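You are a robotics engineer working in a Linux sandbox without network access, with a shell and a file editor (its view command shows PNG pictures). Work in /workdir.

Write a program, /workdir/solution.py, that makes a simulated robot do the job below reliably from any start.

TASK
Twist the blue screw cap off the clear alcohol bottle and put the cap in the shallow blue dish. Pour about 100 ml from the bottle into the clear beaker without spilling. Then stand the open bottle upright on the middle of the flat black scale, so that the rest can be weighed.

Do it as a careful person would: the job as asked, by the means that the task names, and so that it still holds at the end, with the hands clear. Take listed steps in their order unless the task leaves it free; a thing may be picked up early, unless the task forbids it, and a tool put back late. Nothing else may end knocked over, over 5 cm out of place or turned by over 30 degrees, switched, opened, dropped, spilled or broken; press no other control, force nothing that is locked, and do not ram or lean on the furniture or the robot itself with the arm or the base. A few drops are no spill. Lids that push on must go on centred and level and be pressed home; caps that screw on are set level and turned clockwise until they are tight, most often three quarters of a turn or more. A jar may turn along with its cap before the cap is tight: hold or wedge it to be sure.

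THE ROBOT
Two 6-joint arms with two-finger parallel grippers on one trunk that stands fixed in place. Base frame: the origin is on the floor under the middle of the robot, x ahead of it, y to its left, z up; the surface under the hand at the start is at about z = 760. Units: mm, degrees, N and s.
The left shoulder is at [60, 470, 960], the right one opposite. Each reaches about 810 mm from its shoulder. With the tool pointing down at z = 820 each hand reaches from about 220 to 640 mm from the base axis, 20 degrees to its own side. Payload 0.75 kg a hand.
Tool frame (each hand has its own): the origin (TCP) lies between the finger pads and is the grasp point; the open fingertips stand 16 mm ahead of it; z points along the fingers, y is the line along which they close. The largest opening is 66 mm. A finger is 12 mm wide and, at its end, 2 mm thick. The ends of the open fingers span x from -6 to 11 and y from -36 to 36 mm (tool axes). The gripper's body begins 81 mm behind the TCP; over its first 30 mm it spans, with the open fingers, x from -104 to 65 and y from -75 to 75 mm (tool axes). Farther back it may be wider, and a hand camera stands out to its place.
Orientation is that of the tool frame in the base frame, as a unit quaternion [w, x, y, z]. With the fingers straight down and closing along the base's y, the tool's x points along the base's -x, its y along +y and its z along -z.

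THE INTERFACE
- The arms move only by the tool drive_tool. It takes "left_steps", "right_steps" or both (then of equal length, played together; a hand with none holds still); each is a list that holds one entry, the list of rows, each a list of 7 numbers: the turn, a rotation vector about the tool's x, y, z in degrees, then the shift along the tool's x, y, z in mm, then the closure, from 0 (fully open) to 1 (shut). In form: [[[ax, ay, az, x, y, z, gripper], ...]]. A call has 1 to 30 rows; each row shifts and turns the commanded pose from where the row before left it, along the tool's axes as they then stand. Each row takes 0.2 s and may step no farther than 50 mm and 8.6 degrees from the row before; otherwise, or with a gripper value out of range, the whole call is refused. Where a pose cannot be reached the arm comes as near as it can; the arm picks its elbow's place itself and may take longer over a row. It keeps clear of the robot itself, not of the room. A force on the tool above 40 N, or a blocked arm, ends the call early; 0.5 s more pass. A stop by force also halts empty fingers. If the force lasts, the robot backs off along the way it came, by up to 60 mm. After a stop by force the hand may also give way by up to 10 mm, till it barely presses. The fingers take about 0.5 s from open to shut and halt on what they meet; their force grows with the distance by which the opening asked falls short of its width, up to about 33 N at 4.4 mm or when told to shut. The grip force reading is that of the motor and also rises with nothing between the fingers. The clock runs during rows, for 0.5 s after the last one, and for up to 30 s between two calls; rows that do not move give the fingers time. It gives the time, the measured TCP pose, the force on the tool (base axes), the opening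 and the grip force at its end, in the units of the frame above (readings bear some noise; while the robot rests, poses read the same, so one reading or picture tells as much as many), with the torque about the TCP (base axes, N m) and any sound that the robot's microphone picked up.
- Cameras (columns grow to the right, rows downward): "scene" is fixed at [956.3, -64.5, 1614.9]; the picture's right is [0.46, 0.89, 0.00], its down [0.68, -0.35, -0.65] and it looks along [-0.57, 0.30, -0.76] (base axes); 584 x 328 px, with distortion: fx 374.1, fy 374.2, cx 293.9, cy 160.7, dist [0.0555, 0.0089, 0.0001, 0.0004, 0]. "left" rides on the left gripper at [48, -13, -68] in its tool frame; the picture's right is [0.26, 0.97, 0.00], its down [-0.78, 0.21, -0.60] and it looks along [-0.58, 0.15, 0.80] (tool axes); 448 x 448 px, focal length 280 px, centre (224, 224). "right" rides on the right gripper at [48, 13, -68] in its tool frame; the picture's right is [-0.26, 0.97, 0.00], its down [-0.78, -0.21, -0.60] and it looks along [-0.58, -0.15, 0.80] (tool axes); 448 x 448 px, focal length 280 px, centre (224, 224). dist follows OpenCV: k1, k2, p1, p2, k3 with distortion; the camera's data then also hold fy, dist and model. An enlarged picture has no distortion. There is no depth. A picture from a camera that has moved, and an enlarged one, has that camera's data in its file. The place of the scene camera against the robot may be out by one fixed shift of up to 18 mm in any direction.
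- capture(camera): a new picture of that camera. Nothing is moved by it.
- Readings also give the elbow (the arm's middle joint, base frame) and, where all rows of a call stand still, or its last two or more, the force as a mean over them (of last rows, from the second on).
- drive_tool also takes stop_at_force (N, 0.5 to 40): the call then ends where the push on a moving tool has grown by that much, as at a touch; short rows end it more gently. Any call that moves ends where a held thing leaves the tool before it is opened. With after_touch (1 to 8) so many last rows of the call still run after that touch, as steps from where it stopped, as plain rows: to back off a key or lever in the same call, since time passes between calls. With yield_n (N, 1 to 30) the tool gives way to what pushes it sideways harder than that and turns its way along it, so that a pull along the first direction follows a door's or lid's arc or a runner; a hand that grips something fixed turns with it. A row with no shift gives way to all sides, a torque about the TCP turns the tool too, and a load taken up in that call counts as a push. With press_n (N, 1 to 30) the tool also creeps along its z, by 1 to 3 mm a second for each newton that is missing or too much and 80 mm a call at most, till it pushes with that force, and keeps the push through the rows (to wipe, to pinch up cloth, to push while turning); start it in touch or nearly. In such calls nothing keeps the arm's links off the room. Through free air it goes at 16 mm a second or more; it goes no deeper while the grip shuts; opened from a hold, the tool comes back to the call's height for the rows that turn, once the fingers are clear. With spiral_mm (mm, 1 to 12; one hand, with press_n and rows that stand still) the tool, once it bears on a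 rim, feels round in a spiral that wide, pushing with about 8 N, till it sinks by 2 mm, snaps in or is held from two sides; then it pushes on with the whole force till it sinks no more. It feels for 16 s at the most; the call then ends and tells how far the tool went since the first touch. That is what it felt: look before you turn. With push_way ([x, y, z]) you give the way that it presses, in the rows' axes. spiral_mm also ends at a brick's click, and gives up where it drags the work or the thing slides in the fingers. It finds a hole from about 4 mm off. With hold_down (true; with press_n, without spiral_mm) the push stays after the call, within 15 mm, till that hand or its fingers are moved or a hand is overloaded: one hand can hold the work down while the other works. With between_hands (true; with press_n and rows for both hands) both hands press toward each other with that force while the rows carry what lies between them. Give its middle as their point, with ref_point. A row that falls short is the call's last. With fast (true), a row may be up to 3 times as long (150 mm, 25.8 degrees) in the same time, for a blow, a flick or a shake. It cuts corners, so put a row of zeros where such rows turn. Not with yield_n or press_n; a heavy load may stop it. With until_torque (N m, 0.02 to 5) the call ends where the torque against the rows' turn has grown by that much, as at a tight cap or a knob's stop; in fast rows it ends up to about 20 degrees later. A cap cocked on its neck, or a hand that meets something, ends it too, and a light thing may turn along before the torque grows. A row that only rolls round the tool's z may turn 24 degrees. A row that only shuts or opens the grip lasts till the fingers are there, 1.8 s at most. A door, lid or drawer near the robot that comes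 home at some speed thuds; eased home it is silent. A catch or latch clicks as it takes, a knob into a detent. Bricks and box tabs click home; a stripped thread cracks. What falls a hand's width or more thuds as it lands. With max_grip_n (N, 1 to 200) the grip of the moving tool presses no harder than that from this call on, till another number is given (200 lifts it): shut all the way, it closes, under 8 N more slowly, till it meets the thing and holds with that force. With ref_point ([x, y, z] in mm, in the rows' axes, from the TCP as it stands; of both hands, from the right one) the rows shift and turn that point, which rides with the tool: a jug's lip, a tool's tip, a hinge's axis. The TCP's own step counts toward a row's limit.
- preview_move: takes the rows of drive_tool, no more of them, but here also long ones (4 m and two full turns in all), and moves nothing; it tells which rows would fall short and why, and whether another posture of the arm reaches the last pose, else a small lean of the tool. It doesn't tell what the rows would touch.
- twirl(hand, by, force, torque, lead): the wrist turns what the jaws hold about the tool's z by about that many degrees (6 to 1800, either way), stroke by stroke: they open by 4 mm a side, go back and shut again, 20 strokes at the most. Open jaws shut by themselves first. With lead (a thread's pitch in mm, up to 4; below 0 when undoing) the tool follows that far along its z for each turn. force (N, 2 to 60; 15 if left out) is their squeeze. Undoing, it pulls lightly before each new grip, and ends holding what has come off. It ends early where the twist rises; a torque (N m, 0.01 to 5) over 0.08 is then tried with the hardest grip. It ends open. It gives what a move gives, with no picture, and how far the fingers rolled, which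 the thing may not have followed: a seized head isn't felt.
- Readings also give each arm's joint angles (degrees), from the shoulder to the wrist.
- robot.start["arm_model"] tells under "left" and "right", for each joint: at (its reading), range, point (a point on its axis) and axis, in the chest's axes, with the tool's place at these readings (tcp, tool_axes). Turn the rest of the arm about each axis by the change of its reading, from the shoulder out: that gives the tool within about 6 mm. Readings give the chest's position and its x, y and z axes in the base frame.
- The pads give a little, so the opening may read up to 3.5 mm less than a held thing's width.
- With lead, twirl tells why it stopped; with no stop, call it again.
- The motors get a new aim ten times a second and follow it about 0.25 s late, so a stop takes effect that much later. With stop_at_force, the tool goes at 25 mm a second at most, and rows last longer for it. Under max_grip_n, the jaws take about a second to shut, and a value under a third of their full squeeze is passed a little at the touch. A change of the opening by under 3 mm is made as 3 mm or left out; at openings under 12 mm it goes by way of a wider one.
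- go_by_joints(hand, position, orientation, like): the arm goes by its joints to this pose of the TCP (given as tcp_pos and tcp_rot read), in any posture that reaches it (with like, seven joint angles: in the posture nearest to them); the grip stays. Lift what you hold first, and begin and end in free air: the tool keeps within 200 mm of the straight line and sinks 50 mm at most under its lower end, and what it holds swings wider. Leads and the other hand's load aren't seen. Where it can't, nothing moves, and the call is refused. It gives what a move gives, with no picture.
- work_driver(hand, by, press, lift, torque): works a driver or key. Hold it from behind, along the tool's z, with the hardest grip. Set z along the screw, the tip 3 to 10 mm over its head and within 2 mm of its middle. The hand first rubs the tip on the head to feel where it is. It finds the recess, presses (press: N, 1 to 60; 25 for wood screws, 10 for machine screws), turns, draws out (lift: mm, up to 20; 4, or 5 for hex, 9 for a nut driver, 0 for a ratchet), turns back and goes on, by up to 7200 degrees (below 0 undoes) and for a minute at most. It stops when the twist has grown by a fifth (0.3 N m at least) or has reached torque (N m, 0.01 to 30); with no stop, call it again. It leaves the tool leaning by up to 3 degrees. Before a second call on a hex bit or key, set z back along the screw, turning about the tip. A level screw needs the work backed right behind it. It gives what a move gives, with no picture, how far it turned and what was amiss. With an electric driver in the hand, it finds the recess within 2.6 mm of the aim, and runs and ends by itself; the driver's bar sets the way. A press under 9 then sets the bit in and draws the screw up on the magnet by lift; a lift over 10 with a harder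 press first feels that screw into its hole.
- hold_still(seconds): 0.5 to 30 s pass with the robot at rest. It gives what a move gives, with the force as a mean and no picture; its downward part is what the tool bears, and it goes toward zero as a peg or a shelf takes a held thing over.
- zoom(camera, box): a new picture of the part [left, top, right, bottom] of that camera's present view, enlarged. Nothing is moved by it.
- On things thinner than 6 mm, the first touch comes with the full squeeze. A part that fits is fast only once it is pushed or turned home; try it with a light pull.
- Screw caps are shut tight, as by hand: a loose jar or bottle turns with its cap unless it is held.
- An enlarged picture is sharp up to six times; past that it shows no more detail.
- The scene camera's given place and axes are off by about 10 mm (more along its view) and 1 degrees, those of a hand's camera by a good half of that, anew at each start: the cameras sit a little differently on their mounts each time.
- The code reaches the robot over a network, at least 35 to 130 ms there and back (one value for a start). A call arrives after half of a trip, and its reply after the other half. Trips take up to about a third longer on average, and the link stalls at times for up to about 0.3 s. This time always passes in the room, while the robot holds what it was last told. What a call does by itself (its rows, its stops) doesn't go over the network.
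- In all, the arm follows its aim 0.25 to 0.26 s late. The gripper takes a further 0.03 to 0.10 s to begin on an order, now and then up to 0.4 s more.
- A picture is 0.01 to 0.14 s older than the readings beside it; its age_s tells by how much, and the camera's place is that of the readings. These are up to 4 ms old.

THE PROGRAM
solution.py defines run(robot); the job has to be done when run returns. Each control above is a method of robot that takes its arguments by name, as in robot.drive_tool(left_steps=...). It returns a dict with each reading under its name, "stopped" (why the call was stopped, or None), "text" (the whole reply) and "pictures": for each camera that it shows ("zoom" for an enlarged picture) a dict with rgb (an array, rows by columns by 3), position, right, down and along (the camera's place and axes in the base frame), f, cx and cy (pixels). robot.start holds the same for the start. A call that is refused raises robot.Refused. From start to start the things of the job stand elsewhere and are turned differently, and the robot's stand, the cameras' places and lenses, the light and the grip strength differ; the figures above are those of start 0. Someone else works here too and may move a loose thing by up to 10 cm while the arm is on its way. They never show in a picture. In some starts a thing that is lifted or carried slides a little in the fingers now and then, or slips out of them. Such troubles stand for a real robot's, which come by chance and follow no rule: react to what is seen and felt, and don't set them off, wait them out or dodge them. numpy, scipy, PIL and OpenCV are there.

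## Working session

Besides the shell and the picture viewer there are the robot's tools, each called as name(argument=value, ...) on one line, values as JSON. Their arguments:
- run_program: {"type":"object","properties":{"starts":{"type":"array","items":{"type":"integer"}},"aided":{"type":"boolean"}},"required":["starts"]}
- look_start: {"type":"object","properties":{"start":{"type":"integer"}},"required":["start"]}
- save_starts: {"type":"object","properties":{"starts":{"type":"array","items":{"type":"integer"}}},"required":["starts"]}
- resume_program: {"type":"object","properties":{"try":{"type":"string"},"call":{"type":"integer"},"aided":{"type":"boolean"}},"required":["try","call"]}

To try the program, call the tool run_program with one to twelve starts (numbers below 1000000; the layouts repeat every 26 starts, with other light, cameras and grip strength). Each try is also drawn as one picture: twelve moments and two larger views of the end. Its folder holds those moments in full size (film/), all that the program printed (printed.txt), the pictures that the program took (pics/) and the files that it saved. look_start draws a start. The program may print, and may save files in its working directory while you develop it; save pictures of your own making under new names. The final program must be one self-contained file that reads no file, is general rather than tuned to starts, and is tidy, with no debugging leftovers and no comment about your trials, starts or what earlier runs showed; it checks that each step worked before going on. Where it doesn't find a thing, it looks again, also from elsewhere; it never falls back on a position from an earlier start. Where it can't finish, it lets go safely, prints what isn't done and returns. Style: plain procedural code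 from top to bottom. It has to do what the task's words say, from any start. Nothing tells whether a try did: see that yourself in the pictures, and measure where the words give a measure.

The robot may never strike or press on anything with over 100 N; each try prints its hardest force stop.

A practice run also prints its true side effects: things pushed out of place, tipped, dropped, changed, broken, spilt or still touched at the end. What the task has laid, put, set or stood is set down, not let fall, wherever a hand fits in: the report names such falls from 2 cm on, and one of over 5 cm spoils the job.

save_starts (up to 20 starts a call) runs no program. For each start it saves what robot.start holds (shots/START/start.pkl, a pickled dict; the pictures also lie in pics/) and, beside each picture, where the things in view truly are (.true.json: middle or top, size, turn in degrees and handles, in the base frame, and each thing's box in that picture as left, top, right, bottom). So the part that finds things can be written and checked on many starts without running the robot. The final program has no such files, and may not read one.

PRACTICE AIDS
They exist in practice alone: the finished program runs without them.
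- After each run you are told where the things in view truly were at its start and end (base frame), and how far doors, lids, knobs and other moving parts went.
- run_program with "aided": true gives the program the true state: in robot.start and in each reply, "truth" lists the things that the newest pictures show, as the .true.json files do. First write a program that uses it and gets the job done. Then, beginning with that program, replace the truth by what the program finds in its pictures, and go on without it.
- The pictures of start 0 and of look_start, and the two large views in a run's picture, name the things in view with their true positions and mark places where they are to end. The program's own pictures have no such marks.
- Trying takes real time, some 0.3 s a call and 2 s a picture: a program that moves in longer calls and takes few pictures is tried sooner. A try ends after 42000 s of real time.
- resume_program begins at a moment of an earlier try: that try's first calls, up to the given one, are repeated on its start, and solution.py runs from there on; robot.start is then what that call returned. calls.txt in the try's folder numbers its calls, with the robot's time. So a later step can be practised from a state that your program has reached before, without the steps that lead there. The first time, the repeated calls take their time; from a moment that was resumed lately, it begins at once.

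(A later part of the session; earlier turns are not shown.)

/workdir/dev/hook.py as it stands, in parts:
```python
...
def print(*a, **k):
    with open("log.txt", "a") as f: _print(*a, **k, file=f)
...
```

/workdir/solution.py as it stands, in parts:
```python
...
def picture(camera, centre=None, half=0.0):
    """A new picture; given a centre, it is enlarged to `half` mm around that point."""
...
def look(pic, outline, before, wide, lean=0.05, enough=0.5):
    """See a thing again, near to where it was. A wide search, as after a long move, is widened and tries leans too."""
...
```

```bash
cd /workdir && cat src/c_vision.py src/d_look.py
```

```text
# ---------------------------------------------------------------- finding outlines in pictures

def project(pic, points):
    d = np.asarray(points, float) - pic["position"]
    depth = np.maximum(d @ pic["along"], 1.0)
    return np.stack([pic["f"] * (d @ pic["right"]) / depth + pic["cx"] - 0.5,
                     pic["f"] * (d @ pic["down"]) / depth + pic["cy"] - 0.5], -1)


def sample(image, pixels):
    flat = np.asarray(pixels, np.float32).reshape(-1, pixels.shape[-2], 2)
    values = cv2.remap(image, flat, None, cv2.INTER_LINEAR, borderMode=cv2.BORDER_REPLICATE)
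    return values.reshape(pixels.shape[:-1] + image.shape[2:])


def in_view(pic, pixels):
    """Which pixels are inside the picture and not behind the hand's own fingers."""
    return sample(pic["free"], pixels) > 0.9


def finger_corners(side, opening):
    """Along the outer and the inner edge of a finger, from its root to its tip and back."""
    corners = np.array([[13.52, 12.71, -10], [8.2, 1.93, 16], [-1.6, 0, 16], [-14.64, 3.54, -20]])
    return (corners + [0, opening / 2, 0]) * [1, side, 1]


def prepare(pic):
    """Add the colour channels that the outlines are searched in."""
    pic = dict(pic, **{k: np.asarray(pic[k], float) for k in ("position", "right", "down", "along")})
    red, green, blue = cv2.split(cv2.GaussianBlur(pic["rgb"].astype(np.float32), (0, 0), 0.8))
    grey = (red + green + blue) / 3
    broad = cv2.medianBlur(np.ascontiguousarray(pic["rgb"], np.uint8), 9).astype(np.float32)
    fine = 58 * np.linalg.norm(cv2.merge([red, green, blue]) - broad, axis=2) / (broad.mean(2) + 20)
    pic.update(grey=grey, blue=blue - green, navy=100 * (blue - green) / (green + 40), pale=blue,
               tint=np.abs(green - red), glass=cv2.GaussianBlur(4 * np.sqrt(fine), (0, 0), 1.2),
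               free=np.zeros_like(grey))
    pic["free"][2:-2, 2:-2] = 1
    return pic


def mask(pic, corners):
    """Leave out the part of the picture that a convex body covers."""
    hull = cv2.convexHull(project(pic, corners).astype(np.int32))
    cv2.fillConvexPoly(pic["free"], hull, 0)
    cv2.polylines(pic["free"], [hull], True, 0, int(pic["f"] / 35))


def mask_hand(pic, hand):
    pos, rot = pose(hand)
    for side in (-1, 1):
        a, b, c, d = finger_corners(side, width(hand))
        mask(pic, np.array([b + 2.2 * (a - b), b, c, c + 2.5 * (d - c), a + [-25, 40 * side, -60]]) @ rot.T + pos)
    if hand == "left" and holds(hand):
        cap = [CAP_R * heading(a) + UP * (TWIST_H - h) for a in range(0, 360, 20) for h in (CAP_LOW - 2, CAP_TOP)]
        mask(pic, np.array(cap) @ rot.T + pos)


# An outline is a list of strokes (points, tangents, normals, channel) in a thing's own frame, as seen
# from `eye`. The channel grows along the normal; "~grey" may go either way, "glass" is a thin streak.

def arc(eye, radius, height, part, brighter, channel, count=24):
    facing = np.arctan2(eye[1], eye[0])
    half = np.arccos(min(radius / max(gap(eye, 0), 1e-6), 1))
    first, last = {"front": (-0.88 * half, 0.88 * half), "back": (half + 0.1, 2 * np.pi - half - 0.1),
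                   "all": (0, 2 * np.pi * (1 - 1 / count))}[part]
    angle = facing + np.linspace(first, last, count)
    out = np.stack([np.cos(angle), np.sin(angle), 0 * angle], 1)
    normal = {"in": -out, "up": 0 * out + UP, "down": 0 * out - UP}[brighter]
    return [(radius * out + height * UP, np.cross(UP, out), normal, channel)] if last - first > 0.5 else []


def segment(a, b, normal, channel, count):
    a, b = np.asarray(a, float), np.asarray(b, float)
    return [(np.linspace(a, b, count), np.tile(unit(b - a), (count, 1)), np.tile(normal, (count, 1)), channel)]


def flanks(eye, radius, low, high, channel, count):
    strokes = []
    for side in (-1, 1) if gap(eye, 0) > 1.05 * radius else ():
        out = heading(azimuth_of(eye) + side * np.degrees(np.arccos(radius / gap(eye, 0))))
        strokes += segment(radius * out + low * UP, radius * out + high * UP, -out, channel, count)
    return strokes


def finger_outline(eye):
    strokes = []
    for side in (-1, 1):
        a, b, c, d = finger_corners(side, OPENING)
        for p, q, normal, count in ((b, a, [1, 0.3 * side, 0.3], 20), (b - [0, 1.88 * side, 0], c, [0, -side, 0.3], 8),
                                    (c, d, [0, -side, 0], 20)):
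            strokes += segment(p + 0.12 * (q - p), p + 0.88 * (q - p), normal, "grey", count)
    return strokes


def cap_outline(eye):
    top, ring = ("back", "front") if eye[2] > CAP_TOP else ("front", "back")
    return (flanks(eye, CAP_R, CAP_LOW + 2, CAP_TOP - 2, "blue", 8) + arc(eye, RING_R, RING_H, ring, "in", "blue")
            + arc(eye, CAP_R - 0.35, CAP_TOP, top, "in" if top == "back" else "down", "blue", 30))


def loose_cap_outline(eye):
    height = CAP_TOP - CAP_LOW
    return (flanks(eye, CAP_R, 2, height - 2, "navy", 6) + arc(eye, CAP_R, 0.5, "front", "in", "navy")
            + arc(eye, CAP_R - 0.35, height, "back", "in", "navy"))


def label_outline(eye):
    return (arc(eye, BODY_R, BAND_HIGH, "front", "down", "blue") + arc(eye, BODY_R, BAND_LOW, "front", "up", "blue")
            + flanks(eye, BODY_R, BAND_LOW + 2, BAND_HIGH - 2, "blue", 6)
            + arc(eye, BODY_R, LABEL_LOW, "front", "up", "grey", 12)
            + flanks(eye, BODY_R, LABEL_LOW + 4, BAND_LOW - 4, "~grey", 8))


def bottle_outline(eye):
    return cap_outline(eye) + label_outline(eye)


def open_outline(eye):
    return arc(eye, RING_R, RING_H, "all", "in", "blue", 36) + label_outline(eye)


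def dish_outline(eye):
    return arc(eye, DISH_R, DISH_H, "all", "in", "pale", 72)


def beaker_outline(eye):
    """The rim with its spout, whose far side shows only from steeply above, the wall and the foot."""
    angle = np.linspace(-np.pi, np.pi, 72, endpoint=False)
    out = np.stack([np.cos(angle), np.sin(angle), 0 * angle], 1)
    rim = out * (RIM_R + SPOUT * np.maximum(1 - np.abs(angle) / 0.42, 0))[:, None] + BEAKER_H * UP
    shows = (out @ heading(azimuth_of(eye)) > -0.45) | (eye[2] - BEAKER_H > 0.75 * gap(eye, 0))
    return ([(rim[shows], (np.roll(rim, -1, 0) - np.roll(rim, 1, 0))[shows], out[shows], "glass")]
            + flanks(eye, BEAKER_R, 5, BEAKER_H - 12, "glass", 16)
            + arc(eye, BEAKER_R, 1.8, "front", "in", "glass", 16))


def scale_outline(eye):
    strokes = []
    for out, half, across in ((LEVEL[0], SCALE_LONG / 2, SCALE_WIDE / 2), (LEVEL[1], SCALE_WIDE / 2, SCALE_LONG / 2)):
        for side in (out, -out):
            middle = half * side + UP * (SCALE_H - 1)
            way = np.cross(UP, side) * (across - 16)
            strokes += segment(middle - way, middle + way, side, "tint", 24)
    for x, inward in ((DISPLAY_NEAR, LEVEL[0]), (DISPLAY_FAR, -LEVEL[0])):
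        strokes += segment([x, -DISPLAY_HALF + 3, SCALE_H], [x, DISPLAY_HALF - 3, SCALE_H], inward, "grey", 20)
    for y in (-DISPLAY_HALF, DISPLAY_HALF):
        strokes += segment([DISPLAY_NEAR + 3, y, SCALE_H], [DISPLAY_FAR - 3, y, SCALE_H], [0, -y, 0], "grey", 10)
    return strokes


def strokes_in_picture(pic, outline, pos, rot):
    """The outline's points, their pixels, the normals in the picture and each point's channel."""
    strokes = outline(rot.T @ (pic["position"] - pos))
    points, tangents, normals = (np.vstack([s[i] for s in strokes]) for i in range(3))
    pixels, ahead, aside = (project(pic, p @ rot.T + pos) for p in (points, points + tangents, points + normals))
    across = (ahead - pixels)[:, ::-1] * [-1, 1]
    across /= np.linalg.norm(across, axis=1, keepdims=True) + 1e-9
    across *= np.where((across * (aside - pixels)).sum(1) < 0, -1, 1)[:, None]
    return points, pixels, across, np.concatenate([[s[3]] * len(s[0]) for s in strokes])


def nearest_edges(pic, channel, pixels, across, span):
    """How far along each normal the clearest edge within `span` lies, and how strong it is."""
    steps = np.arange(-span, span + 0.01, 0.5)
    at = pixels[:, None] + steps[:, None] * across[:, None]
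    image, half = pic[channel.strip("~")], 0.5 * across[:, None]
    if channel == "glass":
        strength = sample(image, at) - (sample(image, at + 9 * half) + sample(image, at - 9 * half)) / 2
        strength = cv2.blur(strength, (1, 3)) * 1.5
    else:
        strength = sample(image, at + half) - sample(image, at - half)
    strength = np.abs(strength) if channel[0] == "~" else strength
    peak = np.clip(np.argmax(strength * (1 - 0.4 * (steps / span) ** 2), 1), 1, len(steps) - 2)
    a, b, c = (strength[np.arange(len(peak)), peak + i] for i in (-1, 0, 1))
    return steps[peak] + 0.5 * np.clip((a - c) / (2 * np.minimum(a - 2 * b + c, -1e-6)), -1, 1), b


def fit(pic, outline, pos, rot, span, shift_by, lean):
    """Move and lean the outline onto the picture's edges; "match" is the share of its seen points that lie on one."""
    pivot = np.vstack([s[0] for s in outline(rot.T @ (pic["position"] - pos))]).mean(0)

    def placed(x):
        leaned = rot @ turn(x[3:])
        return pos + rot @ pivot + x[:3] - leaned @ pivot, leaned

    x = np.zeros(6)
    for reach in (span, 0.6 * span, max(0.35 * span, 3), 2):
        points, pixels, across, channels = strokes_in_picture(pic, outline, *placed(x))
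        shift, strength = np.zeros((2, len(points)))
        for channel in set(channels):
            some = channels == channel
            shift[some], strength[some] = nearest_edges(pic, channel, pixels[some], across[some], reach)
        seen = in_view(pic, pixels)
        found = seen & (strength > 2)
        edges = pixels + shift[:, None] * across

        def misses(x):
            p, r = placed(x)
            return ((project(pic, points @ r.T + p) - edges) * across).sum(1)[found]

        def cost(x, soft=max(reach / 5, 0.5)):
            miss = misses(x)
            return np.r_[miss / (1 + (miss / soft) ** 2) ** 0.4, x[:3] / shift_by, x[3:5] / lean, x[5] / 30]

        x = least_squares(cost, x).x
    hits = np.abs(misses(x)) < np.where(channels[found] == "glass", 1.5, 1.0)
    return Sighting(*placed(x), hits.sum() / max(seen.sum(), 0.6 * len(seen)))


def edge_map(pic, channel, blur):
    """Gradients of a channel, softly cut off so that faint and strong edges count nearly alike."""
    image = cv2.GaussianBlur(pic[channel.strip("~")], (0, 0), blur)
    if channel == "glass":
        peak = image - cv2.GaussianBlur(image, (0, 0), 3 * blur)
        return peak / np.hypot(peak, 1) * pic["free"]
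    slope = np.dstack([cv2.Sobel(image, cv2.CV_32F, 1, 0), cv2.Sobel(image, cv2.CV_32F, 0, 1)]) * blur / 8
    return slope / np.sqrt((slope ** 2).sum(2, keepdims=True) + 2.0 ** 2) * pic["free"][..., None]


def locate(pic, outline, pos, rot=LEVEL, wide=30.0, deep=30.0, lean=4.0, turns=((0, 0, 0),), standing=False):
    """Search a thing within `wide` (along the table if `standing`) and `deep` along the line of sight, and fit it."""
    middle = np.vstack([s[0] for s in outline(rot.T @ (pic["position"] - pos))]).mean(0)
    sight = pos + rot @ middle - pic["position"]
    pixel = np.linalg.norm(sight) / pic["f"]
    step = max(2.5 * pixel, wide / 28)
    side = np.arange(-wide, wide + step / 2, step)
    shifts = np.stack(np.meshgrid(side, side, np.linspace(-deep, deep, 3 if standing else 5)), -1).reshape(-1, 3)
    shifts = shifts @ np.vstack([(LEVEL if standing else swing(UP, unit(sight)).T)[:2], unit(sight)])
    tried = [(pos + rot @ (UP - turn(t)[:, 2]) * middle[2], rot @ turn(t)) for t in turns]
    maps, scores = {}, np.zeros((len(tried), len(shifts)))
    for score, (foot, axes) in zip(scores, tried):
        points, _, across, channels = strokes_in_picture(pic, outline, foot, axes)
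        for channel in set(channels):
            some = np.flatnonzero(channels == channel)[::2]
            if channel not in maps:
                maps[channel] = edge_map(pic, channel, 0.6 * step / pixel)
            value = sample(maps[channel], project(pic, points[some] @ axes.T + foot + shifts[:, None]))
            value = value if channel == "glass" else (value * across[some]).sum(2)
            score += (np.abs(value) - 0.3 if channel[0] == "~" else value).sum(1)
    fits = []
    while len(fits) < 4 or (len(fits) < 10 and max(f.match for f in fits) < 0.5):
        i, j = np.unravel_index(np.argmax(scores), scores.shape)
        fits.append(fit(pic, outline, tried[i][0] + shifts[j], tried[i][1], 3.5 * step / pixel, deep / 2, lean))
        scores[:, np.linalg.norm(shifts - shifts[j], axis=1) < 4 * step] = -np.inf
    return max(fits, key=lambda f: f.match)


# ---------------------------------------------------------------- looking

# For each thing: its outline, the height to look at, half its size, the turns to try, the match that counts
THINGS = {"bottle": (bottle_outline, 130, 90, (0,), 0.55),
          "open bottle": (open_outline, 115, 90, (0,), 0.5),
          "cap": (loose_cap_outline, 8, 25, (0,), 0.75),
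          "dish": (dish_outline, DISH_H, 70, (0,), 0.65),
          "beaker": (beaker_outline, 55, 60, range(0, 360, 30), 0.68),
          "scale": (scale_outline, SCALE_H, 140, range(0, 360, 10), 0.6)}
TILES = [np.array([x, y, TABLE]) for y in (0, -200, 200) for x in (570, 370)]


def carrier(camera):
    return pose(camera) if camera in SHOULDER else (np.zeros(3), LEVEL)


def note_cameras(pictures):
    """Keep each camera's geometry relative to what carries it."""
    for camera, pic in pictures.items():
        pos, rot = carrier(camera)
        axes = {k: rot.T @ pic[k] for k in ("right", "down", "along")}
        me.view[camera] = dict(pic, position=rot.T @ (pic["position"] - pos), **axes)


def picture(camera, centre=None, half=0.0):
    """A new picture; given a centre, it is enlarged to `half` mm around that point."""
    if centre is None:
        pic = prepare(me.robot.capture(camera=camera)["pictures"][camera])
    else:
        view, (pos, rot) = me.view[camera], carrier(camera)
        centre, size = rot.T @ (centre - pos), np.array(view["rgb"].shape[1::-1])
        span = int(np.clip(view["f"] * half / np.linalg.norm(centre - view["position"]), size[1] / 12, size[1] / 2))
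        middle = np.clip(project(view, centre), span, size - span).astype(int)
        box = np.r_[middle - span, middle + span].tolist()
        pic = prepare(me.robot.zoom(camera=camera, box=box)["pictures"]["zoom"])
    if camera in me.mount_error:
        pic["position"] = pic["position"] + pose(camera)[1] @ me.mount_error[camera]
        mask_hand(pic, camera)
    return pic


def calibrate(hand):
    """Learn from its own open fingers, seen against the room, where a hand's camera truly sits."""
    for azimuth, pitch in ((0, 28), (15, 20), (-15, 35), (30, 28)):
        park(hand, azimuth * MIRROR[hand], pitch)
        pic = picture(hand)
        pos, rot = pose(hand)
        fingers = locate(pic, finger_outline, pos, rot, wide=25, deep=18, lean=0.01)
        if fingers.match > 0.9:
            me.mount_error[hand] = rot.T @ (pos - fingers.pos)
            me.view[hand]["position"] = rot.T @ (pic["position"] - fingers.pos)
            return
    raise Trouble(f"the {hand} camera does not see its fingers")


def look(pic, outline, before, wide, lean=0.05, enough=0.5):
    """See a thing again, near to where it was. A wide search, as after a long move, is widened and tries leans too."""
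    leans = range(-10, 11, 5) if wide > 20 and lean > 1 else (0,)
    turns = [(x, y, 0) for x in leans for y in leans]
    for span in (wide, wide + 35) if wide > 20 else (wide,):
        seen = locate(pic, outline, before.pos, before.rot, span, 0.7 * span, lean, turns)
        if seen.match > enough:
            return seen
    raise Trouble(f"the {outline.__name__.removesuffix('_outline')} is no longer where it was seen")


def viewpoint(target, azimuth, pitch, distance):
    """The left tool's pose for looking at `target` in this direction and from this far."""
    frame = pointing(azimuth, pitch)
    rot = frame @ swing(unit(PAST_CAP if holds("left") else PAST_FINGERS), UP)
    return target - distance * frame[:, 2] - rot @ me.view["left"]["position"], rot


def look_from_above(target):
    azimuth = azimuth_of(target - SHOULDER["left"])
    for pitch in range(55, 15, -3):
        pos, rot = viewpoint(target, azimuth, pitch, (LOOKOUT_H - target[2]) / np.sin(np.radians(pitch)))
        if reachable("left", pos, rot, spare=20):
            return jump("left", pos, rot)
    raise Trouble("the left hand can't reach a place to look from")


def spot(camera, name, near, wide):
    """Search one picture for a thing that stands on the table."""
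    outline, height, half, yaws, _ = THINGS[name]
    pic, turns = picture(camera, near + UP * height, half + wide), [UP * yaw for yaw in yaws]
    ground, lean = (LEVEL, 0.5) if camera == "scene" else (me.ground, 2)
    seen = locate(pic, outline, near, ground, wide, 25, lean, turns, standing=True)
    if abs(seen.pos[2] - TABLE) > 55 or seen.rot[2, 2] < 0.975:
        return Sighting(near, LEVEL, 0)
    if camera == "scene":
        sight = seen.pos - pic["position"]
        seen = seen._replace(pos=seen.pos - sight * (seen.pos[2] - TABLE) / sight[2])
    if name == "beaker" and gap(seen.pos, (held_bottle() if holds("right") else me.seen["bottle"]).pos) < 50:
        return Sighting(near, LEVEL, 0)  # the bottle is just as wide and as clear
    return seen


def hints(name):
    """Places to look for a thing: where it was, where the fixed camera sees it, then all over the table."""
    if name in me.seen:
        yield me.seen[name].pos, 60
        yield me.seen[name].pos, 115
    for seen in sorted((spot("scene", name, tile, 115) for tile in TILES), key=lambda s: -s.match)[:2]:
        if seen.match > 0.5:
            yield seen.pos, 60
    for tile in TILES:
        yield tile, 115


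def find(name):
    """Bring the left camera over a thing and see it from there."""
    _, height, _, _, enough = THINGS[name]
    for near, wide in hints(name):
        look_from_above(near + UP * height)
        seen = spot("left", name, near, wide)
        if seen.match > 0.7 * enough and gap(seen.pos, near) > 45:
            look_from_above(seen.pos + UP * height)
            seen = spot("left", name, seen.pos, 30)
        if seen.match > enough:
            me.seen[name], me.ground = seen, swing(UP, seen.rot[:, 2])
            return seen
    raise Trouble(f"the {name} is not to be seen")


def survey():
    for hand in ("right", "left"):
        if hand not in me.mount_error:
            calibrate(hand)
    for name in ("bottle", "dish", "beaker", "scale"):
        find(name)
    me.done.add("find")
```

```bash
cd /workdir && cat src/e_steps.py src/f_run.py; cat mk2.sh
```

```text
# ---------------------------------------------------------------- taking the bottle

def on_axis(thing, height):
    return thing.pos + height * thing.rot[:, 2]


def aligned(thing, rot):
    """An orientation that is meant for an upright thing, leaned as the thing is seen to lean."""
    return swing(UP, thing.rot[:, 2]) @ rot


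def close_in(thing, outline, height, rot, standoffs):
    """Steer the left hand along its fingers onto the cap, looking on the way, and shut it at `height`."""
    for standoff in standoffs:
        reach("left", on_axis(thing, height) - standoff * rot[:, 2], rot, within=1.5 + standoff / 10)
        thing = look(picture("left"), outline, thing, 7 + 0.3 * standoff, enough=0.55)
    reach("left", on_axis(thing, height), rot)
    set_grip("left", 1)
    if not holds("left"):
        raise Trouble("the left hand missed the cap")
    return thing


def pinch_cap(thing, outline, height):
    """Take the cap from as steeply above as the left hand reaches."""
    azimuth, above = azimuth_of(thing.pos - SHOULDER["left"]), on_axis(thing, height + 60)
    pitch = next((p for p in range(90, 45, -5) if reachable("left", above, pointing(azimuth, p), 45)), 45)
    return close_in(thing, outline, height, aligned(thing, pointing(azimuth, pitch)), (50, 22, 0))


def take_by_cap():
    pinch_cap(find("bottle"), cap_outline, LIFT_H)
    me.pickup, me.loaded = pose("left"), "left"


def carry_to_meeting():
    (start, rot), pos = me.pickup, pose("left")[0]
    azimuth, meeting = azimuth_of(start - SHOULDER["left"]), MEETING + UP * (start[2] - TABLE)
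    path = [(meeting, turn(UP * (azimuth_of(meeting - SHOULDER["left"]) - azimuth)) @ rot)]
    if pos[2] < start[2] + 20:
        reach("left", pos + UP * 30, rot, within=5, step=12)
    if gap(pos, start) < 20:
        path.insert(0, (start - 15 * heading(azimuth) + UP * (meeting[2] - start[2]), rot))
    go("left", *path, step=15)


def see_from_right(bottle, outline, azimuth, stations, wide, lean):
    """Look from one station (height, distance, pitch) after the other until the bottle shows; else give None."""
    for height, distance, pitch in stations:
        rot = aligned(bottle, pointing(azimuth, pitch))
        reach("right", on_axis(bottle, height) - distance * rot[:, 2], rot, within=1 + abs(distance) / 15)
        seen = locate(picture("right"), outline, bottle.pos, bottle.rot, wide, 0.7 * wide, lean)
        if seen.match > 0.42:
            return seen
    return None


def grip_body(bottle, outline):
    """The body is wider than the jaws: they pass round the shoulder, slide down and hold it behind their tips."""
    azimuth, seen_by_left = azimuth_of(bottle.pos - SHOULDER["right"]), bottle
    jump("right", on_axis(bottle, 165) - 190 * heading(azimuth), pointing(azimuth, 20))
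    for stations, wide, lean in (([(85, 135, 24), (75, 170, 24), (70, 145, 28), (105, 125, 18)], 50, 4),
                                 ([(148, 65, 10), (135, 80, 14)], 15, 3)):
        bottle = see_from_right(bottle, outline, azimuth, stations, wide, lean)
        if not bottle:
            raise Trouble("the right hand does not see the bottle")
    for station, wide in (((155, 15, 4), 10), ((153, -GRIP_DEPTH, 4), 8)):
        rot = aligned(bottle, pointing(azimuth, 4))
        bottle = see_from_right(bottle, outline, azimuth, [station], wide, 0.5) or bottle
    reach("right", on_axis(bottle, 148) + GRIP_DEPTH * rot[:, 2], rot, within=1)
    reach("right", on_axis(bottle, GRIP_H) + GRIP_DEPTH * rot[:, 2], rot, within=3, tries=2, step=6)
    set_grip("right", 1)
    if not holds("right"):
        raise Trouble("the right hand missed the bottle")
    me.held = pose("right")[1].T @ aligned(bottle, turn(UP * azimuth))
    me.shift = held_point() - on_axis(seen_by_left, GRIP_H)
    me.loaded = "right"
    go("right", pose("right"), learn=False)


def hand_over():
    carry_to_meeting()
    grip_body(Sighting(pose("left")[0] - UP * LIFT_H, LEVEL, 1), bottle_outline)
    set_grip("left", 0)
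    raise_left()


def take_open_bottle():
    bottle = find("open bottle")
    grip_body(bottle, open_outline)
    reach("right", *upright_at(bottle.pos + UP * 45, bottle), within=6, step=12)
    wait_over_scale()


def held_point():
    pos, rot = pose("right")
    return pos - GRIP_DEPTH * rot[:, 2]


def held_bottle():
    """Where the left camera is to expect the bottle in the right hand."""
    rot = pose("right")[1] @ me.held
    return Sighting(held_point() - me.shift - GRIP_H * rot[:, 2], rot, 1)


def see_held_bottle(outline, wide):
    """Measure the held bottle with the left camera, which takes up both arms' errors and any sliding in the jaws."""
    pic = picture("left", on_axis(held_bottle(), 115), 90 + wide)
    before = held_bottle()
    bottle = look(pic, outline, before, wide, 3, enough=0.35)
    me.held = pose("right")[1].T @ swing(before.rot[:, 2], bottle.rot[:, 2]) @ before.rot
    me.shift = held_point() - on_axis(bottle, GRIP_H)
    return held_bottle()


def holding(foot, axes):
    """The right tool's pose that brings the bottle to this pose."""
    rot = axes @ me.held.T
    return foot + GRIP_H * axes[:, 2] + me.shift + GRIP_DEPTH * rot[:, 2], rot


def upright_at(foot, ground):
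    return holding(foot, aligned(ground, turn(UP * azimuth_of(foot - SHOULDER["right"]))))


def pan_of(scale, height=0.0):
    return scale.pos + scale.rot @ [PAN_SHIFT, 0, SCALE_H + height]


def wait_over_scale():
    reach("right", *upright_at(pan_of(me.seen["scale"], 36), me.seen["scale"]), within=6, step=15)


# ---------------------------------------------------------------- the cap

def capped(bottle):
    """Whether the bottle's top is blue, as seen from above."""
    pic = picture("left", on_axis(bottle, CAP_TOP), 40)
    top = np.array([on_axis(bottle, CAP_TOP - 4) + 7 * heading(angle) for angle in range(0, 360, 30)])
    return np.median(sample(pic["navy"], project(pic, top)[None])) > 18


def look_at_held_bottle(outline):
    bottle = held_bottle()
    go("left", viewpoint(on_axis(bottle, 150), azimuth_of(bottle.pos - SHOULDER["left"]), 58, 210))
    return see_held_bottle(outline, 25)


def unscrew():
    """A short stroke loosens the cap and a long one frees it, so the fingers need not let go of a free cap."""
    bottle = look_at_held_bottle(bottle_outline)
    if me.twisted and not capped(bottle):
        return me.done.add("uncap")
    along_axis = aligned(bottle, pointing(azimuth_of(bottle.pos - SHOULDER["left"]), 90))
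    bottle = close_in(bottle, cap_outline, TWIST_H, along_axis, (45, 20, 0))
    me.twisted = True
    roll_left(-1, PITCH)
    for _ in range(3):
        set_grip("left", 0)
        roll_left(2)
        bottle = look(picture("left"), cap_outline, bottle, 14, enough=0.4)
        bottle = close_in(bottle, cap_outline, TWIST_H, pose("left")[1], ())
        roll_left(-2, PITCH)
        pos, rot = pose("left")
        apart = pos[2] - held_point()[2]
        go("left", (pos - 20 * rot[:, 2], rot), step=5, learn=False)
        if not holds("left"):
            raise Trouble("the left hand lost the cap")
        if pose("left")[0][2] - held_point()[2] > apart + 9:
            me.done.add("uncap")
            reach("left", pos - 45 * rot[:, 2], rot, within=6)
            return wait_over_scale()
        go("left", (pos, rot), step=5, learn=False)
    raise Trouble("the cap does not come loose")


def pick_up_cap():
    if holds("right"):
        bottle = held_bottle()
        go("right", upright_at(bottle.pos + UP * (ASIDE - bottle.pos), me.seen["scale"]),
           upright_at(ASIDE, me.seen["scale"]), step=15)
    cap = find("cap")
    if gap(cap.pos, me.seen["dish"].pos) < DISH_R - CAP_R:
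        return me.done.add("cap")
    pinch_cap(cap, loose_cap_outline, TWIST_H - CAP_LOW + 3)
    raise_left()


def over_dish(dish):
    """Where the left tool lets go of the cap. It comes in low from the near side, below what overhangs the dish."""
    azimuth = azimuth_of(dish.pos - SHOULDER["left"])
    for pitch, inset in [(p, 12) for p in range(55, 30, -5)] + [(35, i) for i in range(15, 45, 5)]:
        rot = aligned(dish, pointing(azimuth, pitch))
        lowest = (TWIST_H - CAP_LOW) * np.sin(np.radians(pitch)) + CAP_R * np.cos(np.radians(pitch))
        pos = on_axis(dish, DISH_FLOOR + lowest + inset / 4) - 12 * heading(0) - inset * heading(azimuth)
        if reachable("left", pos, rot, spare=5):
            return pos, rot
    raise Trouble("the dish is out of the left hand's reach")


def place_cap():
    dish = find("dish")
    for standoff, wide in ((150, 25), (70, 12), (25, 8)):
        pos, rot = over_dish(dish)
        reach("left", pos - standoff * rot[:, 2] + UP * standoff / 5, rot, within=standoff / 8)
        dish = look(picture("left"), dish_outline, dish, wide, 2)
    reach("left", *over_dish(dish), within=2.5, tries=2, step=8)
    set_grip("left", 0.25)
    pos, rot = pose("left")
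    reach("left", pos + UP * 16 - 3 * rot[:, 2], rot, within=5, step=5)
    raise_left()
    set_grip("left", 0)
    check_cap()


def check_cap():
    """The cap shows as a deep blue patch in the pale dish, whichever way up it lies."""
    dish = find("dish")
    pic = picture("left", on_axis(dish, 12), 80)
    grid = np.array([[x, y, 12] for x in range(-50, 51, 2) for y in range(-50, 51, 2) if np.hypot(x, y) < 50])
    red, _, blue = sample(pic["rgb"], project(pic, grid @ dish.rot.T + dish.pos)[None]).T + 10.0
    if np.mean(red / blue < 0.75 * np.median(red / blue)) < 0.06:
        raise Trouble("the cap is not in the dish")
    me.done.add("cap")


# ---------------------------------------------------------------- pouring

def tilted(beaker, tilt, back=0.0):
    """The right tool's pose for the bottle tilted over the beaker, its lip as low as its foot and the rim allow."""
    ground = aligned(beaker, turn(UP * POUR_WAY))
    axes = ground @ turn([0, tilt, 0])
    lip_over_foot = MOUTH_H * np.cos(np.radians(tilt)) + (BODY_R - MOUTH_R) * np.sin(np.radians(tilt))
    lip = beaker.pos + ground @ [-14 - back, 0, max(BEAKER_H + 24, lip_over_foot + 36) + 0.25 * back]
    return holding(lip - axes @ [MOUTH_R, 0, MOUTH_H], axes @ turn(UP * 70))


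def watch(beaker):
    """Put the left camera where it sees the beaker and the pouring bottle from the side."""
    target = on_axis(beaker, BEAKER_H) - 50 * heading(POUR_WAY)
    for more in range(14):
        pos, rot = viewpoint(target, -72 + 2 * more, 27, 235 + 9 * more)
        if reachable("left", pos, rot, spare=10):
            return go("left", (pos, rot))
    raise Trouble("the left hand can't get near enough to watch the beaker")


def see_beaker(beaker, wide, enough=0.55):
    me.seen["beaker"] = look(picture("left", on_axis(beaker, 50), 135), beaker_outline, beaker, wide, 2, enough)
    return me.seen["beaker"]


def brightening(pic, beaker, slope, bow):
    """How the beaker's near wall brightens upward across lines of this shape; one row for each of LEVELS."""
    facing, across = azimuth_of(beaker.rot.T @ (pic["position"] - beaker.pos)), np.linspace(-1.1, 1.1, 67)
    angles = np.radians(facing + 30 * across)
    ring = (BEAKER_R - 0.9) * np.column_stack([np.cos(angles), np.sin(angles), 0 * angles])
    points = ring + UP * (LEVELS[:, None] + slope * across - bow * across ** 2)[..., None]
    wall = sample(pic["rgb"].astype(np.float32), project(pic, points @ beaker.rot.T + beaker.pos)).mean(2)
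    return np.gradient(cv2.GaussianBlur(100 * np.log(wall + 20), (0, 0), 2, sigmaY=1), axis=0)


def volume_in(beaker):
    """Going up, the wall turns brighter at the liquid's bottom, stays smooth, and turns darker at its level.

    Gives 0 if that is not what the picture shows.
    """
    pic = picture("left", on_axis(beaker, 25), 75)
    lines = [brightening(pic, beaker, slope, bow) for slope in np.linspace(-1.5, 1.5, 13) for bow in (0, 0.3, 0.6, 0.9)]
    low, high = np.percentile(lines, (30, 70), axis=2)
    brighter, darker = low.max(0), -high.min(0)
    bottom = LEVELS[np.argmax(brighter * np.exp(-((LEVELS - BEAKER_FLOOR) / 2) ** 2))]
    first = np.argmax((darker > 1) & (LEVELS > 5))
    line = first + np.argmax(darker[first:first + 6])
    if LEVELS[line] < bottom + 5:
        return 0.0
    below = brightening(pic, beaker, 0, 0.3)[(LEVELS > bottom + 1.5) & (LEVELS < LEVELS[line] - 1.5)]
    return ML_PER_MM * (LEVELS[line] - bottom) if darker[line] > 3.3 * np.percentile(np.abs(below), 70) else 0.0


def calm_volume(beaker):
    readings = []
    for _ in range(3):
        me.reading = me.robot.hold_still(seconds=1)
        readings.append(volume_in(beaker))
    if np.median(readings) == 0 and me.levels_seen > 3:
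        raise Trouble("the level in the beaker is no longer to be seen")
    return np.median(readings)


def tip_to(beaker, tilt):
    pos, rot = tilted(beaker, tilt)
    go("right", (pos, rot), step=15, degrees=4, settle=False)
    if not holds("right") or np.linalg.norm(pose("right")[0] - pos) > 8:
        raise Trouble("the bottle's lip is not over the beaker")


def run_in(beaker, volume, brink):
    """Fill up from `volume` in a steady stream, which does not creep down the bottle's neck.

    Single readings of the stirred liquid are unsure. So the pour is reckoned for every tilt at which it may have
    begun, first of all `brink`, and the reckoning that agrees best with the readings counts. Gives the new brink.
    """
    onsets = np.arange(MOST_TILT, DRY_TILT - 1, -0.05)
    amounts, heads = np.full(len(onsets), volume), ML_PER_DEGREE * (brink - onsets)
    misfit = 4 * np.minimum((onsets - brink) ** 2, 1)
    tilt, best = brink, np.argmin(misfit)
    tip_to(beaker, tilt)
    while amounts[best] + AFTER_RUN * heads[best] < WANTED_ML:
        head = min(HEAD_ML, WANTED_ML + HEAD_ML / 3 - amounts[best])
        more, began = np.clip((head - heads[best]) / ML_PER_DEGREE, 0, 1.2), me.reading["time"]
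        tilt, heads = tilt + more, heads + ML_PER_DEGREE * more
        if tilt > MOST_TILT:
            raise Trouble(f"only about {amounts[best]:.0f} ml came into the beaker")
        tip_to(beaker, tilt)
        drained = np.maximum(heads, 0) * (1 - np.exp((began - me.reading["time"]) / DRAIN_TIME))
        amounts, heads = amounts + drained, heads - drained
        seen = volume_in(beaker)
        if seen:
            me.levels_seen += 1
            misfit = 0.85 * misfit + np.minimum(((seen - amounts) / 6) ** 2, 6) + 15 * (amounts < 3)
        else:
            misfit += 2 * (amounts > 25)
        best = np.argmin(misfit)
    go("right", tilted(beaker, tilt - 15), tilted(beaker, DRY_TILT), degrees=7.5)
    return tilt - 1


def bring_to_beaker():
    beaker = find("beaker")
    watch(beaker)
    beaker = see_beaker(beaker, 30)
    go("right", tilted(beaker, 18, 100), tilted(beaker, 36, 50), step=15, degrees=4)
    see_held_bottle(open_outline, 40)
    for tilt in (42, DRY_TILT):
        go("right", tilted(beaker, tilt), step=10, degrees=3)
        see_held_bottle(open_outline, 12)
    beaker = see_beaker(beaker, 12)
    reach("right", *tilted(beaker, DRY_TILT), within=3, step=10)
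    return beaker


def pour():
    beaker = bring_to_beaker()
    volume, brink = calm_volume(beaker), DRY_TILT
    while volume < ENOUGH_ML:
        brink = run_in(beaker, volume, brink)
        before, volume = volume, calm_volume(beaker)
        if volume < before + 1:
            raise Trouble("the level in the beaker has not risen")
    me.done.add("pour")
    print(f"About {volume:.0f} ml are in the beaker.")
    leave_beaker()
    raise_left()


def leave_beaker():
    tilt = np.degrees(np.arccos(held_bottle().rot[2, 2]))
    way_out = [tilted(me.seen["beaker"], t, back) for t, back in ((42, 0), (36, 50), (18, 100)) if t < tilt]
    if way_out:
        go("right", *way_out, step=15, degrees=4)
    wait_over_scale()


# ---------------------------------------------------------------- the scale

def stand_on_scale():
    scale = find("scale")
    for height, wide in ((36, 30), (15, 12)):
        see_held_bottle(open_outline, wide)
        reach("right", *upright_at(pan_of(scale, height), scale), within=2.5, tries=2, step=12)
    scale = look(picture("left", on_axis(scale, SCALE_H), 200), scale_outline, scale, 8, 0.3)
    see_held_bottle(open_outline, 10)
    set_down("right", *upright_at(pan_of(scale, 5), scale))
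    withdraw_right()
    me.seen["open bottle"] = Sighting(pan_of(scale), scale.rot, 1)
    check_bottle()


def check_bottle():
    scale = find("scale")
    bottle = spot("left", "open bottle", pan_of(scale), 40)
    if bottle.match < 0.5 or gap(bottle.pos, pan_of(scale)) > 22:
        raise Trouble("the bottle does not stand on the middle of the scale")
    me.done.add("scale")


# ---------------------------------------------------------------- the job

GOALS = {"find": "find the bottle, the dish, the beaker and the scale", "uncap": "twist the cap off",
         "cap": "put the cap in the dish", "pour": "pour 100 ml into the beaker",
         "scale": "stand the bottle on the scale"}


def next_step():
    """What is to be done now, given what is done and what the hands hold."""
    if "find" not in me.done:
        return survey
    if "uncap" not in me.done:
        return unscrew if holds("right") else hand_over if holds("left") else take_by_cap
    if "cap" not in me.done:
        return place_cap if holds("left") else pick_up_cap
    if not holds("right"):
        return take_open_bottle
    return stand_on_scale if "pour" in me.done else pour


def back_off():
    """After a mishap: keep hold of what is carried, bring the bottle upright and take the hands away."""
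    for hand in SHOULDER:
        go(hand, pose(hand), learn=False)
    if me.loaded and not holds(me.loaded):
        me.loaded = None
    if not holds("right"):
        withdraw_right()
    elif "cap" in me.done:
        leave_beaker()
    if me.loaded != "left":
        if not (holds("left") and "uncap" in me.done):
            set_grip("left", 0)
        raise_left()
    for hand in SHOULDER:
        if holds(hand):
            jump(hand, *me.aim[hand])


def let_go():
    """Set down what the hands still hold: the left one where the bottle first stood, the right one on the scale."""
    if holds("left"):
        pos, rot = me.pickup
        go("left", (pos + UP * 75, rot), step=15)
        pos = pos + UP * (12 if me.loaded == "left" else 12 + TWIST_H - CAP_LOW - LIFT_H)
        go("left", (pos, rot), step=15)
        set_down("left", pos, rot)
        raise_left()
    if holds("right"):
        wait_over_scale()
        set_down("right", *upright_at(pan_of(me.seen["scale"], 15), me.seen["scale"]))
        withdraw_right()


def attempt(step):
    try:
        step()
        return True
    except (Trouble, me.robot.Refused) as trouble:
        print(f"{step.__name__}: {trouble}")
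        return False


def run(robot):
    me.robot, me.reading, me.loaded = robot, robot.start, None
    me.aim = {hand: pose(hand) for hand in SHOULDER}
    me.closure = {hand: 0 for hand in SHOULDER}
    me.slack = {hand: SLACK.copy() for hand in SHOULDER}
    me.held, me.shift, me.ground = pointing(0, 0).T, np.zeros(3), LEVEL
    me.view, me.mount_error, me.seen, me.done = {}, {}, {}, set()
    me.twisted, me.levels_seen = False, 0
    note_cameras(robot.start["pictures"])

    mishaps = []
    while len(me.done) < len(GOALS):
        step = next_step()
        if attempt(step):
            continue
        mishaps.append(step)
        attempt(back_off) or attempt(back_off)
        if mishaps.count(step) > 3:
            attempt(let_go) or attempt(let_go)
            print("Not done:", "; ".join(text for goal, text in GOALS.items() if goal not in me.done))
            return
    park("left")
    print("Done.")
cat src/*.py "$@" > solution.py
```

```bash
cd /workdir && cp -r src src_bak6 && python3 - <<'E'
import re
p='src/e_steps.py'
s=open(p).read()
s=s.replace('7 + 0.3 * standoff, enough=0.55)','7 + 0.3 * standoff, enough=0.55 if standoff else 0.4)')
s=s.replace('dish = look(picture("left"), dish_outline, dish, wide, 2)','dish = look(picture("left"), dish_outline, dish, wide, 2, enough=0.4)')
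open(p,'w').write(s)
E
sh mk2.sh && awk 'length>120' solution.py; python3 -c "import solution"; wc solution.py
python3 - <<'E'
import ast,re
src=open('/workdir/solution.py').read()
t=ast.parse(src)
names=[]
for n in t.body:
    if isinstance(n,ast.FunctionDef): names.append(n.name)
    if isinstance(n,ast.Assign):
        for x in ast.walk(n.targets[0]):
            if isinstance(x,ast.Name): names.append(x.id)
for n in names:
    if len(re.findall(r'\b'+n+r'\b',src))<2: print('unused',n)
E
cat dev/hook.py | head -80
```

```text
 1109  6603 49835 solution.py
unused run


# dev hooks
import pickle, inspect
np.set_printoptions(precision=1, suppress=True, linewidth=200)
DEV = SimpleNamespace(n=0, truth={}, verbose=True)
def _ri(v): return np.round(np.asarray(v)).astype(int)
class _Robot:
    def __init__(s, r): s.r = r; s.start = r.start; s.Refused = r.Refused; s.calls = 0
    def __getattr__(s, k):
        def f(**kw):
            s.calls += 1
            r = getattr(s.r, k)(**kw)
            if r.get("pictures"):
                for t in r.get("truth") or []: DEV.truth[t["name"]] = t
            elif r.get("truth"):
                for t in r["truth"]: DEV.truth[t["name"]] = t
            extra = [l for l in r["text"].split("\n") if not l.startswith(("left_", "right_", "time", "chest")) and "joints allow" not in l]
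            extra = [l for l in extra if not l.startswith(("stops so far", "stopped in"))]
            if extra and not r.get("pictures"): print("   TEXT", extra)
            return r
        return f
def tru():
    return " ".join(f"{n[:4]}{_ri(t['centre'])}/{t['tilt']}" for n in ("alcohol bottle", "lid") for t in [DEV.truth.get(n)] if t)
def _who(): return next((f.function for f in inspect.stack(0)[2:] if f.function not in ("go", "jump", "set_grip", "reach", "look", "spot", "see_from_right", "tip_to", "<genexpr>", "hints")), "")
_locate, _go, _jump, _set_grip = locate, go, jump, set_grip
def overlay(pic, items):
    im = pic["rgb"].copy(); m = pic["free"] < 0.5; im[m] = im[m] // 2 + np.array([40, 0, 40], np.uint8)
    for o, f in items:
        for u, v in strokes_in_picture(pic, o, f.pos, f.rot)[1]:
            if abs(u) < 2000 and abs(v) < 2000: cv2.circle(im, (int(u + .5), int(v + .5)), 1, (0, 255, 0) if f.match > .55 else (255, 0, 0), -1)
    return im
def locate(pic, outline, pos, *a, **k):
    f = _locate(pic, outline, pos, *a, **k)
    if pic["grey"].shape[1] == 448 or f.match > .5:
        DEV.n += 1; cv2.imwrite(f"fit_{DEV.n:02d}_{outline.__name__[:-8]}.jpg", overlay(pic, [(outline, f)])[:, :, ::-1])
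        if pic["grey"].shape[1] == 448: pickle.dump(({k: pic[k] for k in ("position", "right", "down", "along", "f", "cx", "cy")}, me.robot.calls, pic["free"] > .5, outline.__name__, pos, a, k, tuple(f), _who()), open(f"see_{DEV.n:02d}.pkl", "wb"))
        print(f"#{me.robot.calls} see {DEV.n} {_who()} {outline.__name__[:-8]} m={f.match:.2f} pos={_ri(f.pos)} d={f.pos - pos} lean={f.rot[:2, 2] * 57.3}")
    return f
def _say(tag, hand, target):
    p, R = pose(hand); r = me.reading
    print(f"#{me.robot.calls} {tag} {_who()} t={r['time']:.0f} {hand[0]} {_ri(p)} miss={_ri(p - target[0])} {np.linalg.norm(turn_of(R @ target[1].T)):.1f} F={_ri(r[hand + '_force'])} w={width(hand):.1f} {tru()}")
def go(hand, *path, **k):
    try: _go(hand, *path, **k)
    finally: _say("go", hand, path[-1])
def jump(hand, pos, rot, **k):
    try: _jump(hand, pos, rot, **k)
    finally: _say("jump", hand, (pos, rot))
def set_grip(hand, c):
    _set_grip(hand, c); _say(f"grip{c}", hand, pose(hand))
def dump(tag, **extra):
    pickle.dump((me.robot.calls, {k: (v if k != "seen" else {n: tuple(s) for n, s in v.items()}) for k, v in vars(me).items() if k not in ("robot", "reading", "view")} | {"view": {c: dict(v, rgb=np.zeros(v["rgb"].shape[:2] + (0,))) for c, v in me.view.items()}}, {k: tuple(v) for k, v in extra.items()}), open(f"state_{tag}.pkl", "wb"))
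    print("STATE", tag, me.robot.calls)

import sys as _sys
_print = print
def print(*a, **k):
    with open("log.txt", "a") as f: _print(*a, **k, file=f)
def restore(robot, blob):
    import base64
    n, st, extra = pickle.loads(base64.b64decode(blob))
    me.robot = _Robot(robot); me.robot.calls = n
    me.levels_seen, me.twisted = 0, False
    for k, v in st.items(): setattr(me, k, v)
    me.seen = {k: Sighting(*v) for k, v in me.seen.items()}; me.reading = robot.start
    return {k: Sighting(*v) for k, v in extra.items()}

_volume_in, _attempt, _run, _picture = volume_in, attempt, run, picture
def volume_in(beaker):
    v = _volume_in(beaker); k = np.degrees(np.arccos(held_bottle().rot[:, 2] @ beaker.rot[:, 2]))
    L = inspect.currentframe().f_back.f_locals
    print(f"#{me.robot.calls} vol t={me.reading['time']:.2f} {v:.0f} tilt {L.get('tilt', 48):.1f} {k:.1f} est {L['amounts'][L['best']] if 'best' in L else -1:.0f}"); return v
def attempt(step):
    print("STEP", step.__name__); dump(f"{me.robot.calls:03d}_{step.__name__}")
    ok = _attempt(step)
    if not ok: _print("MISHAP", step.__name__, me.robot.calls); print("MISHAP")
    if ok and step is stand_on_scale:
        s = me.seen["scale"]; cv2.imwrite("display.jpg", picture("left", s.pos + s.rot @ [-85, 0, 18], 50)["rgb"][:, :, ::-1])
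    return ok
def run(robot):
```

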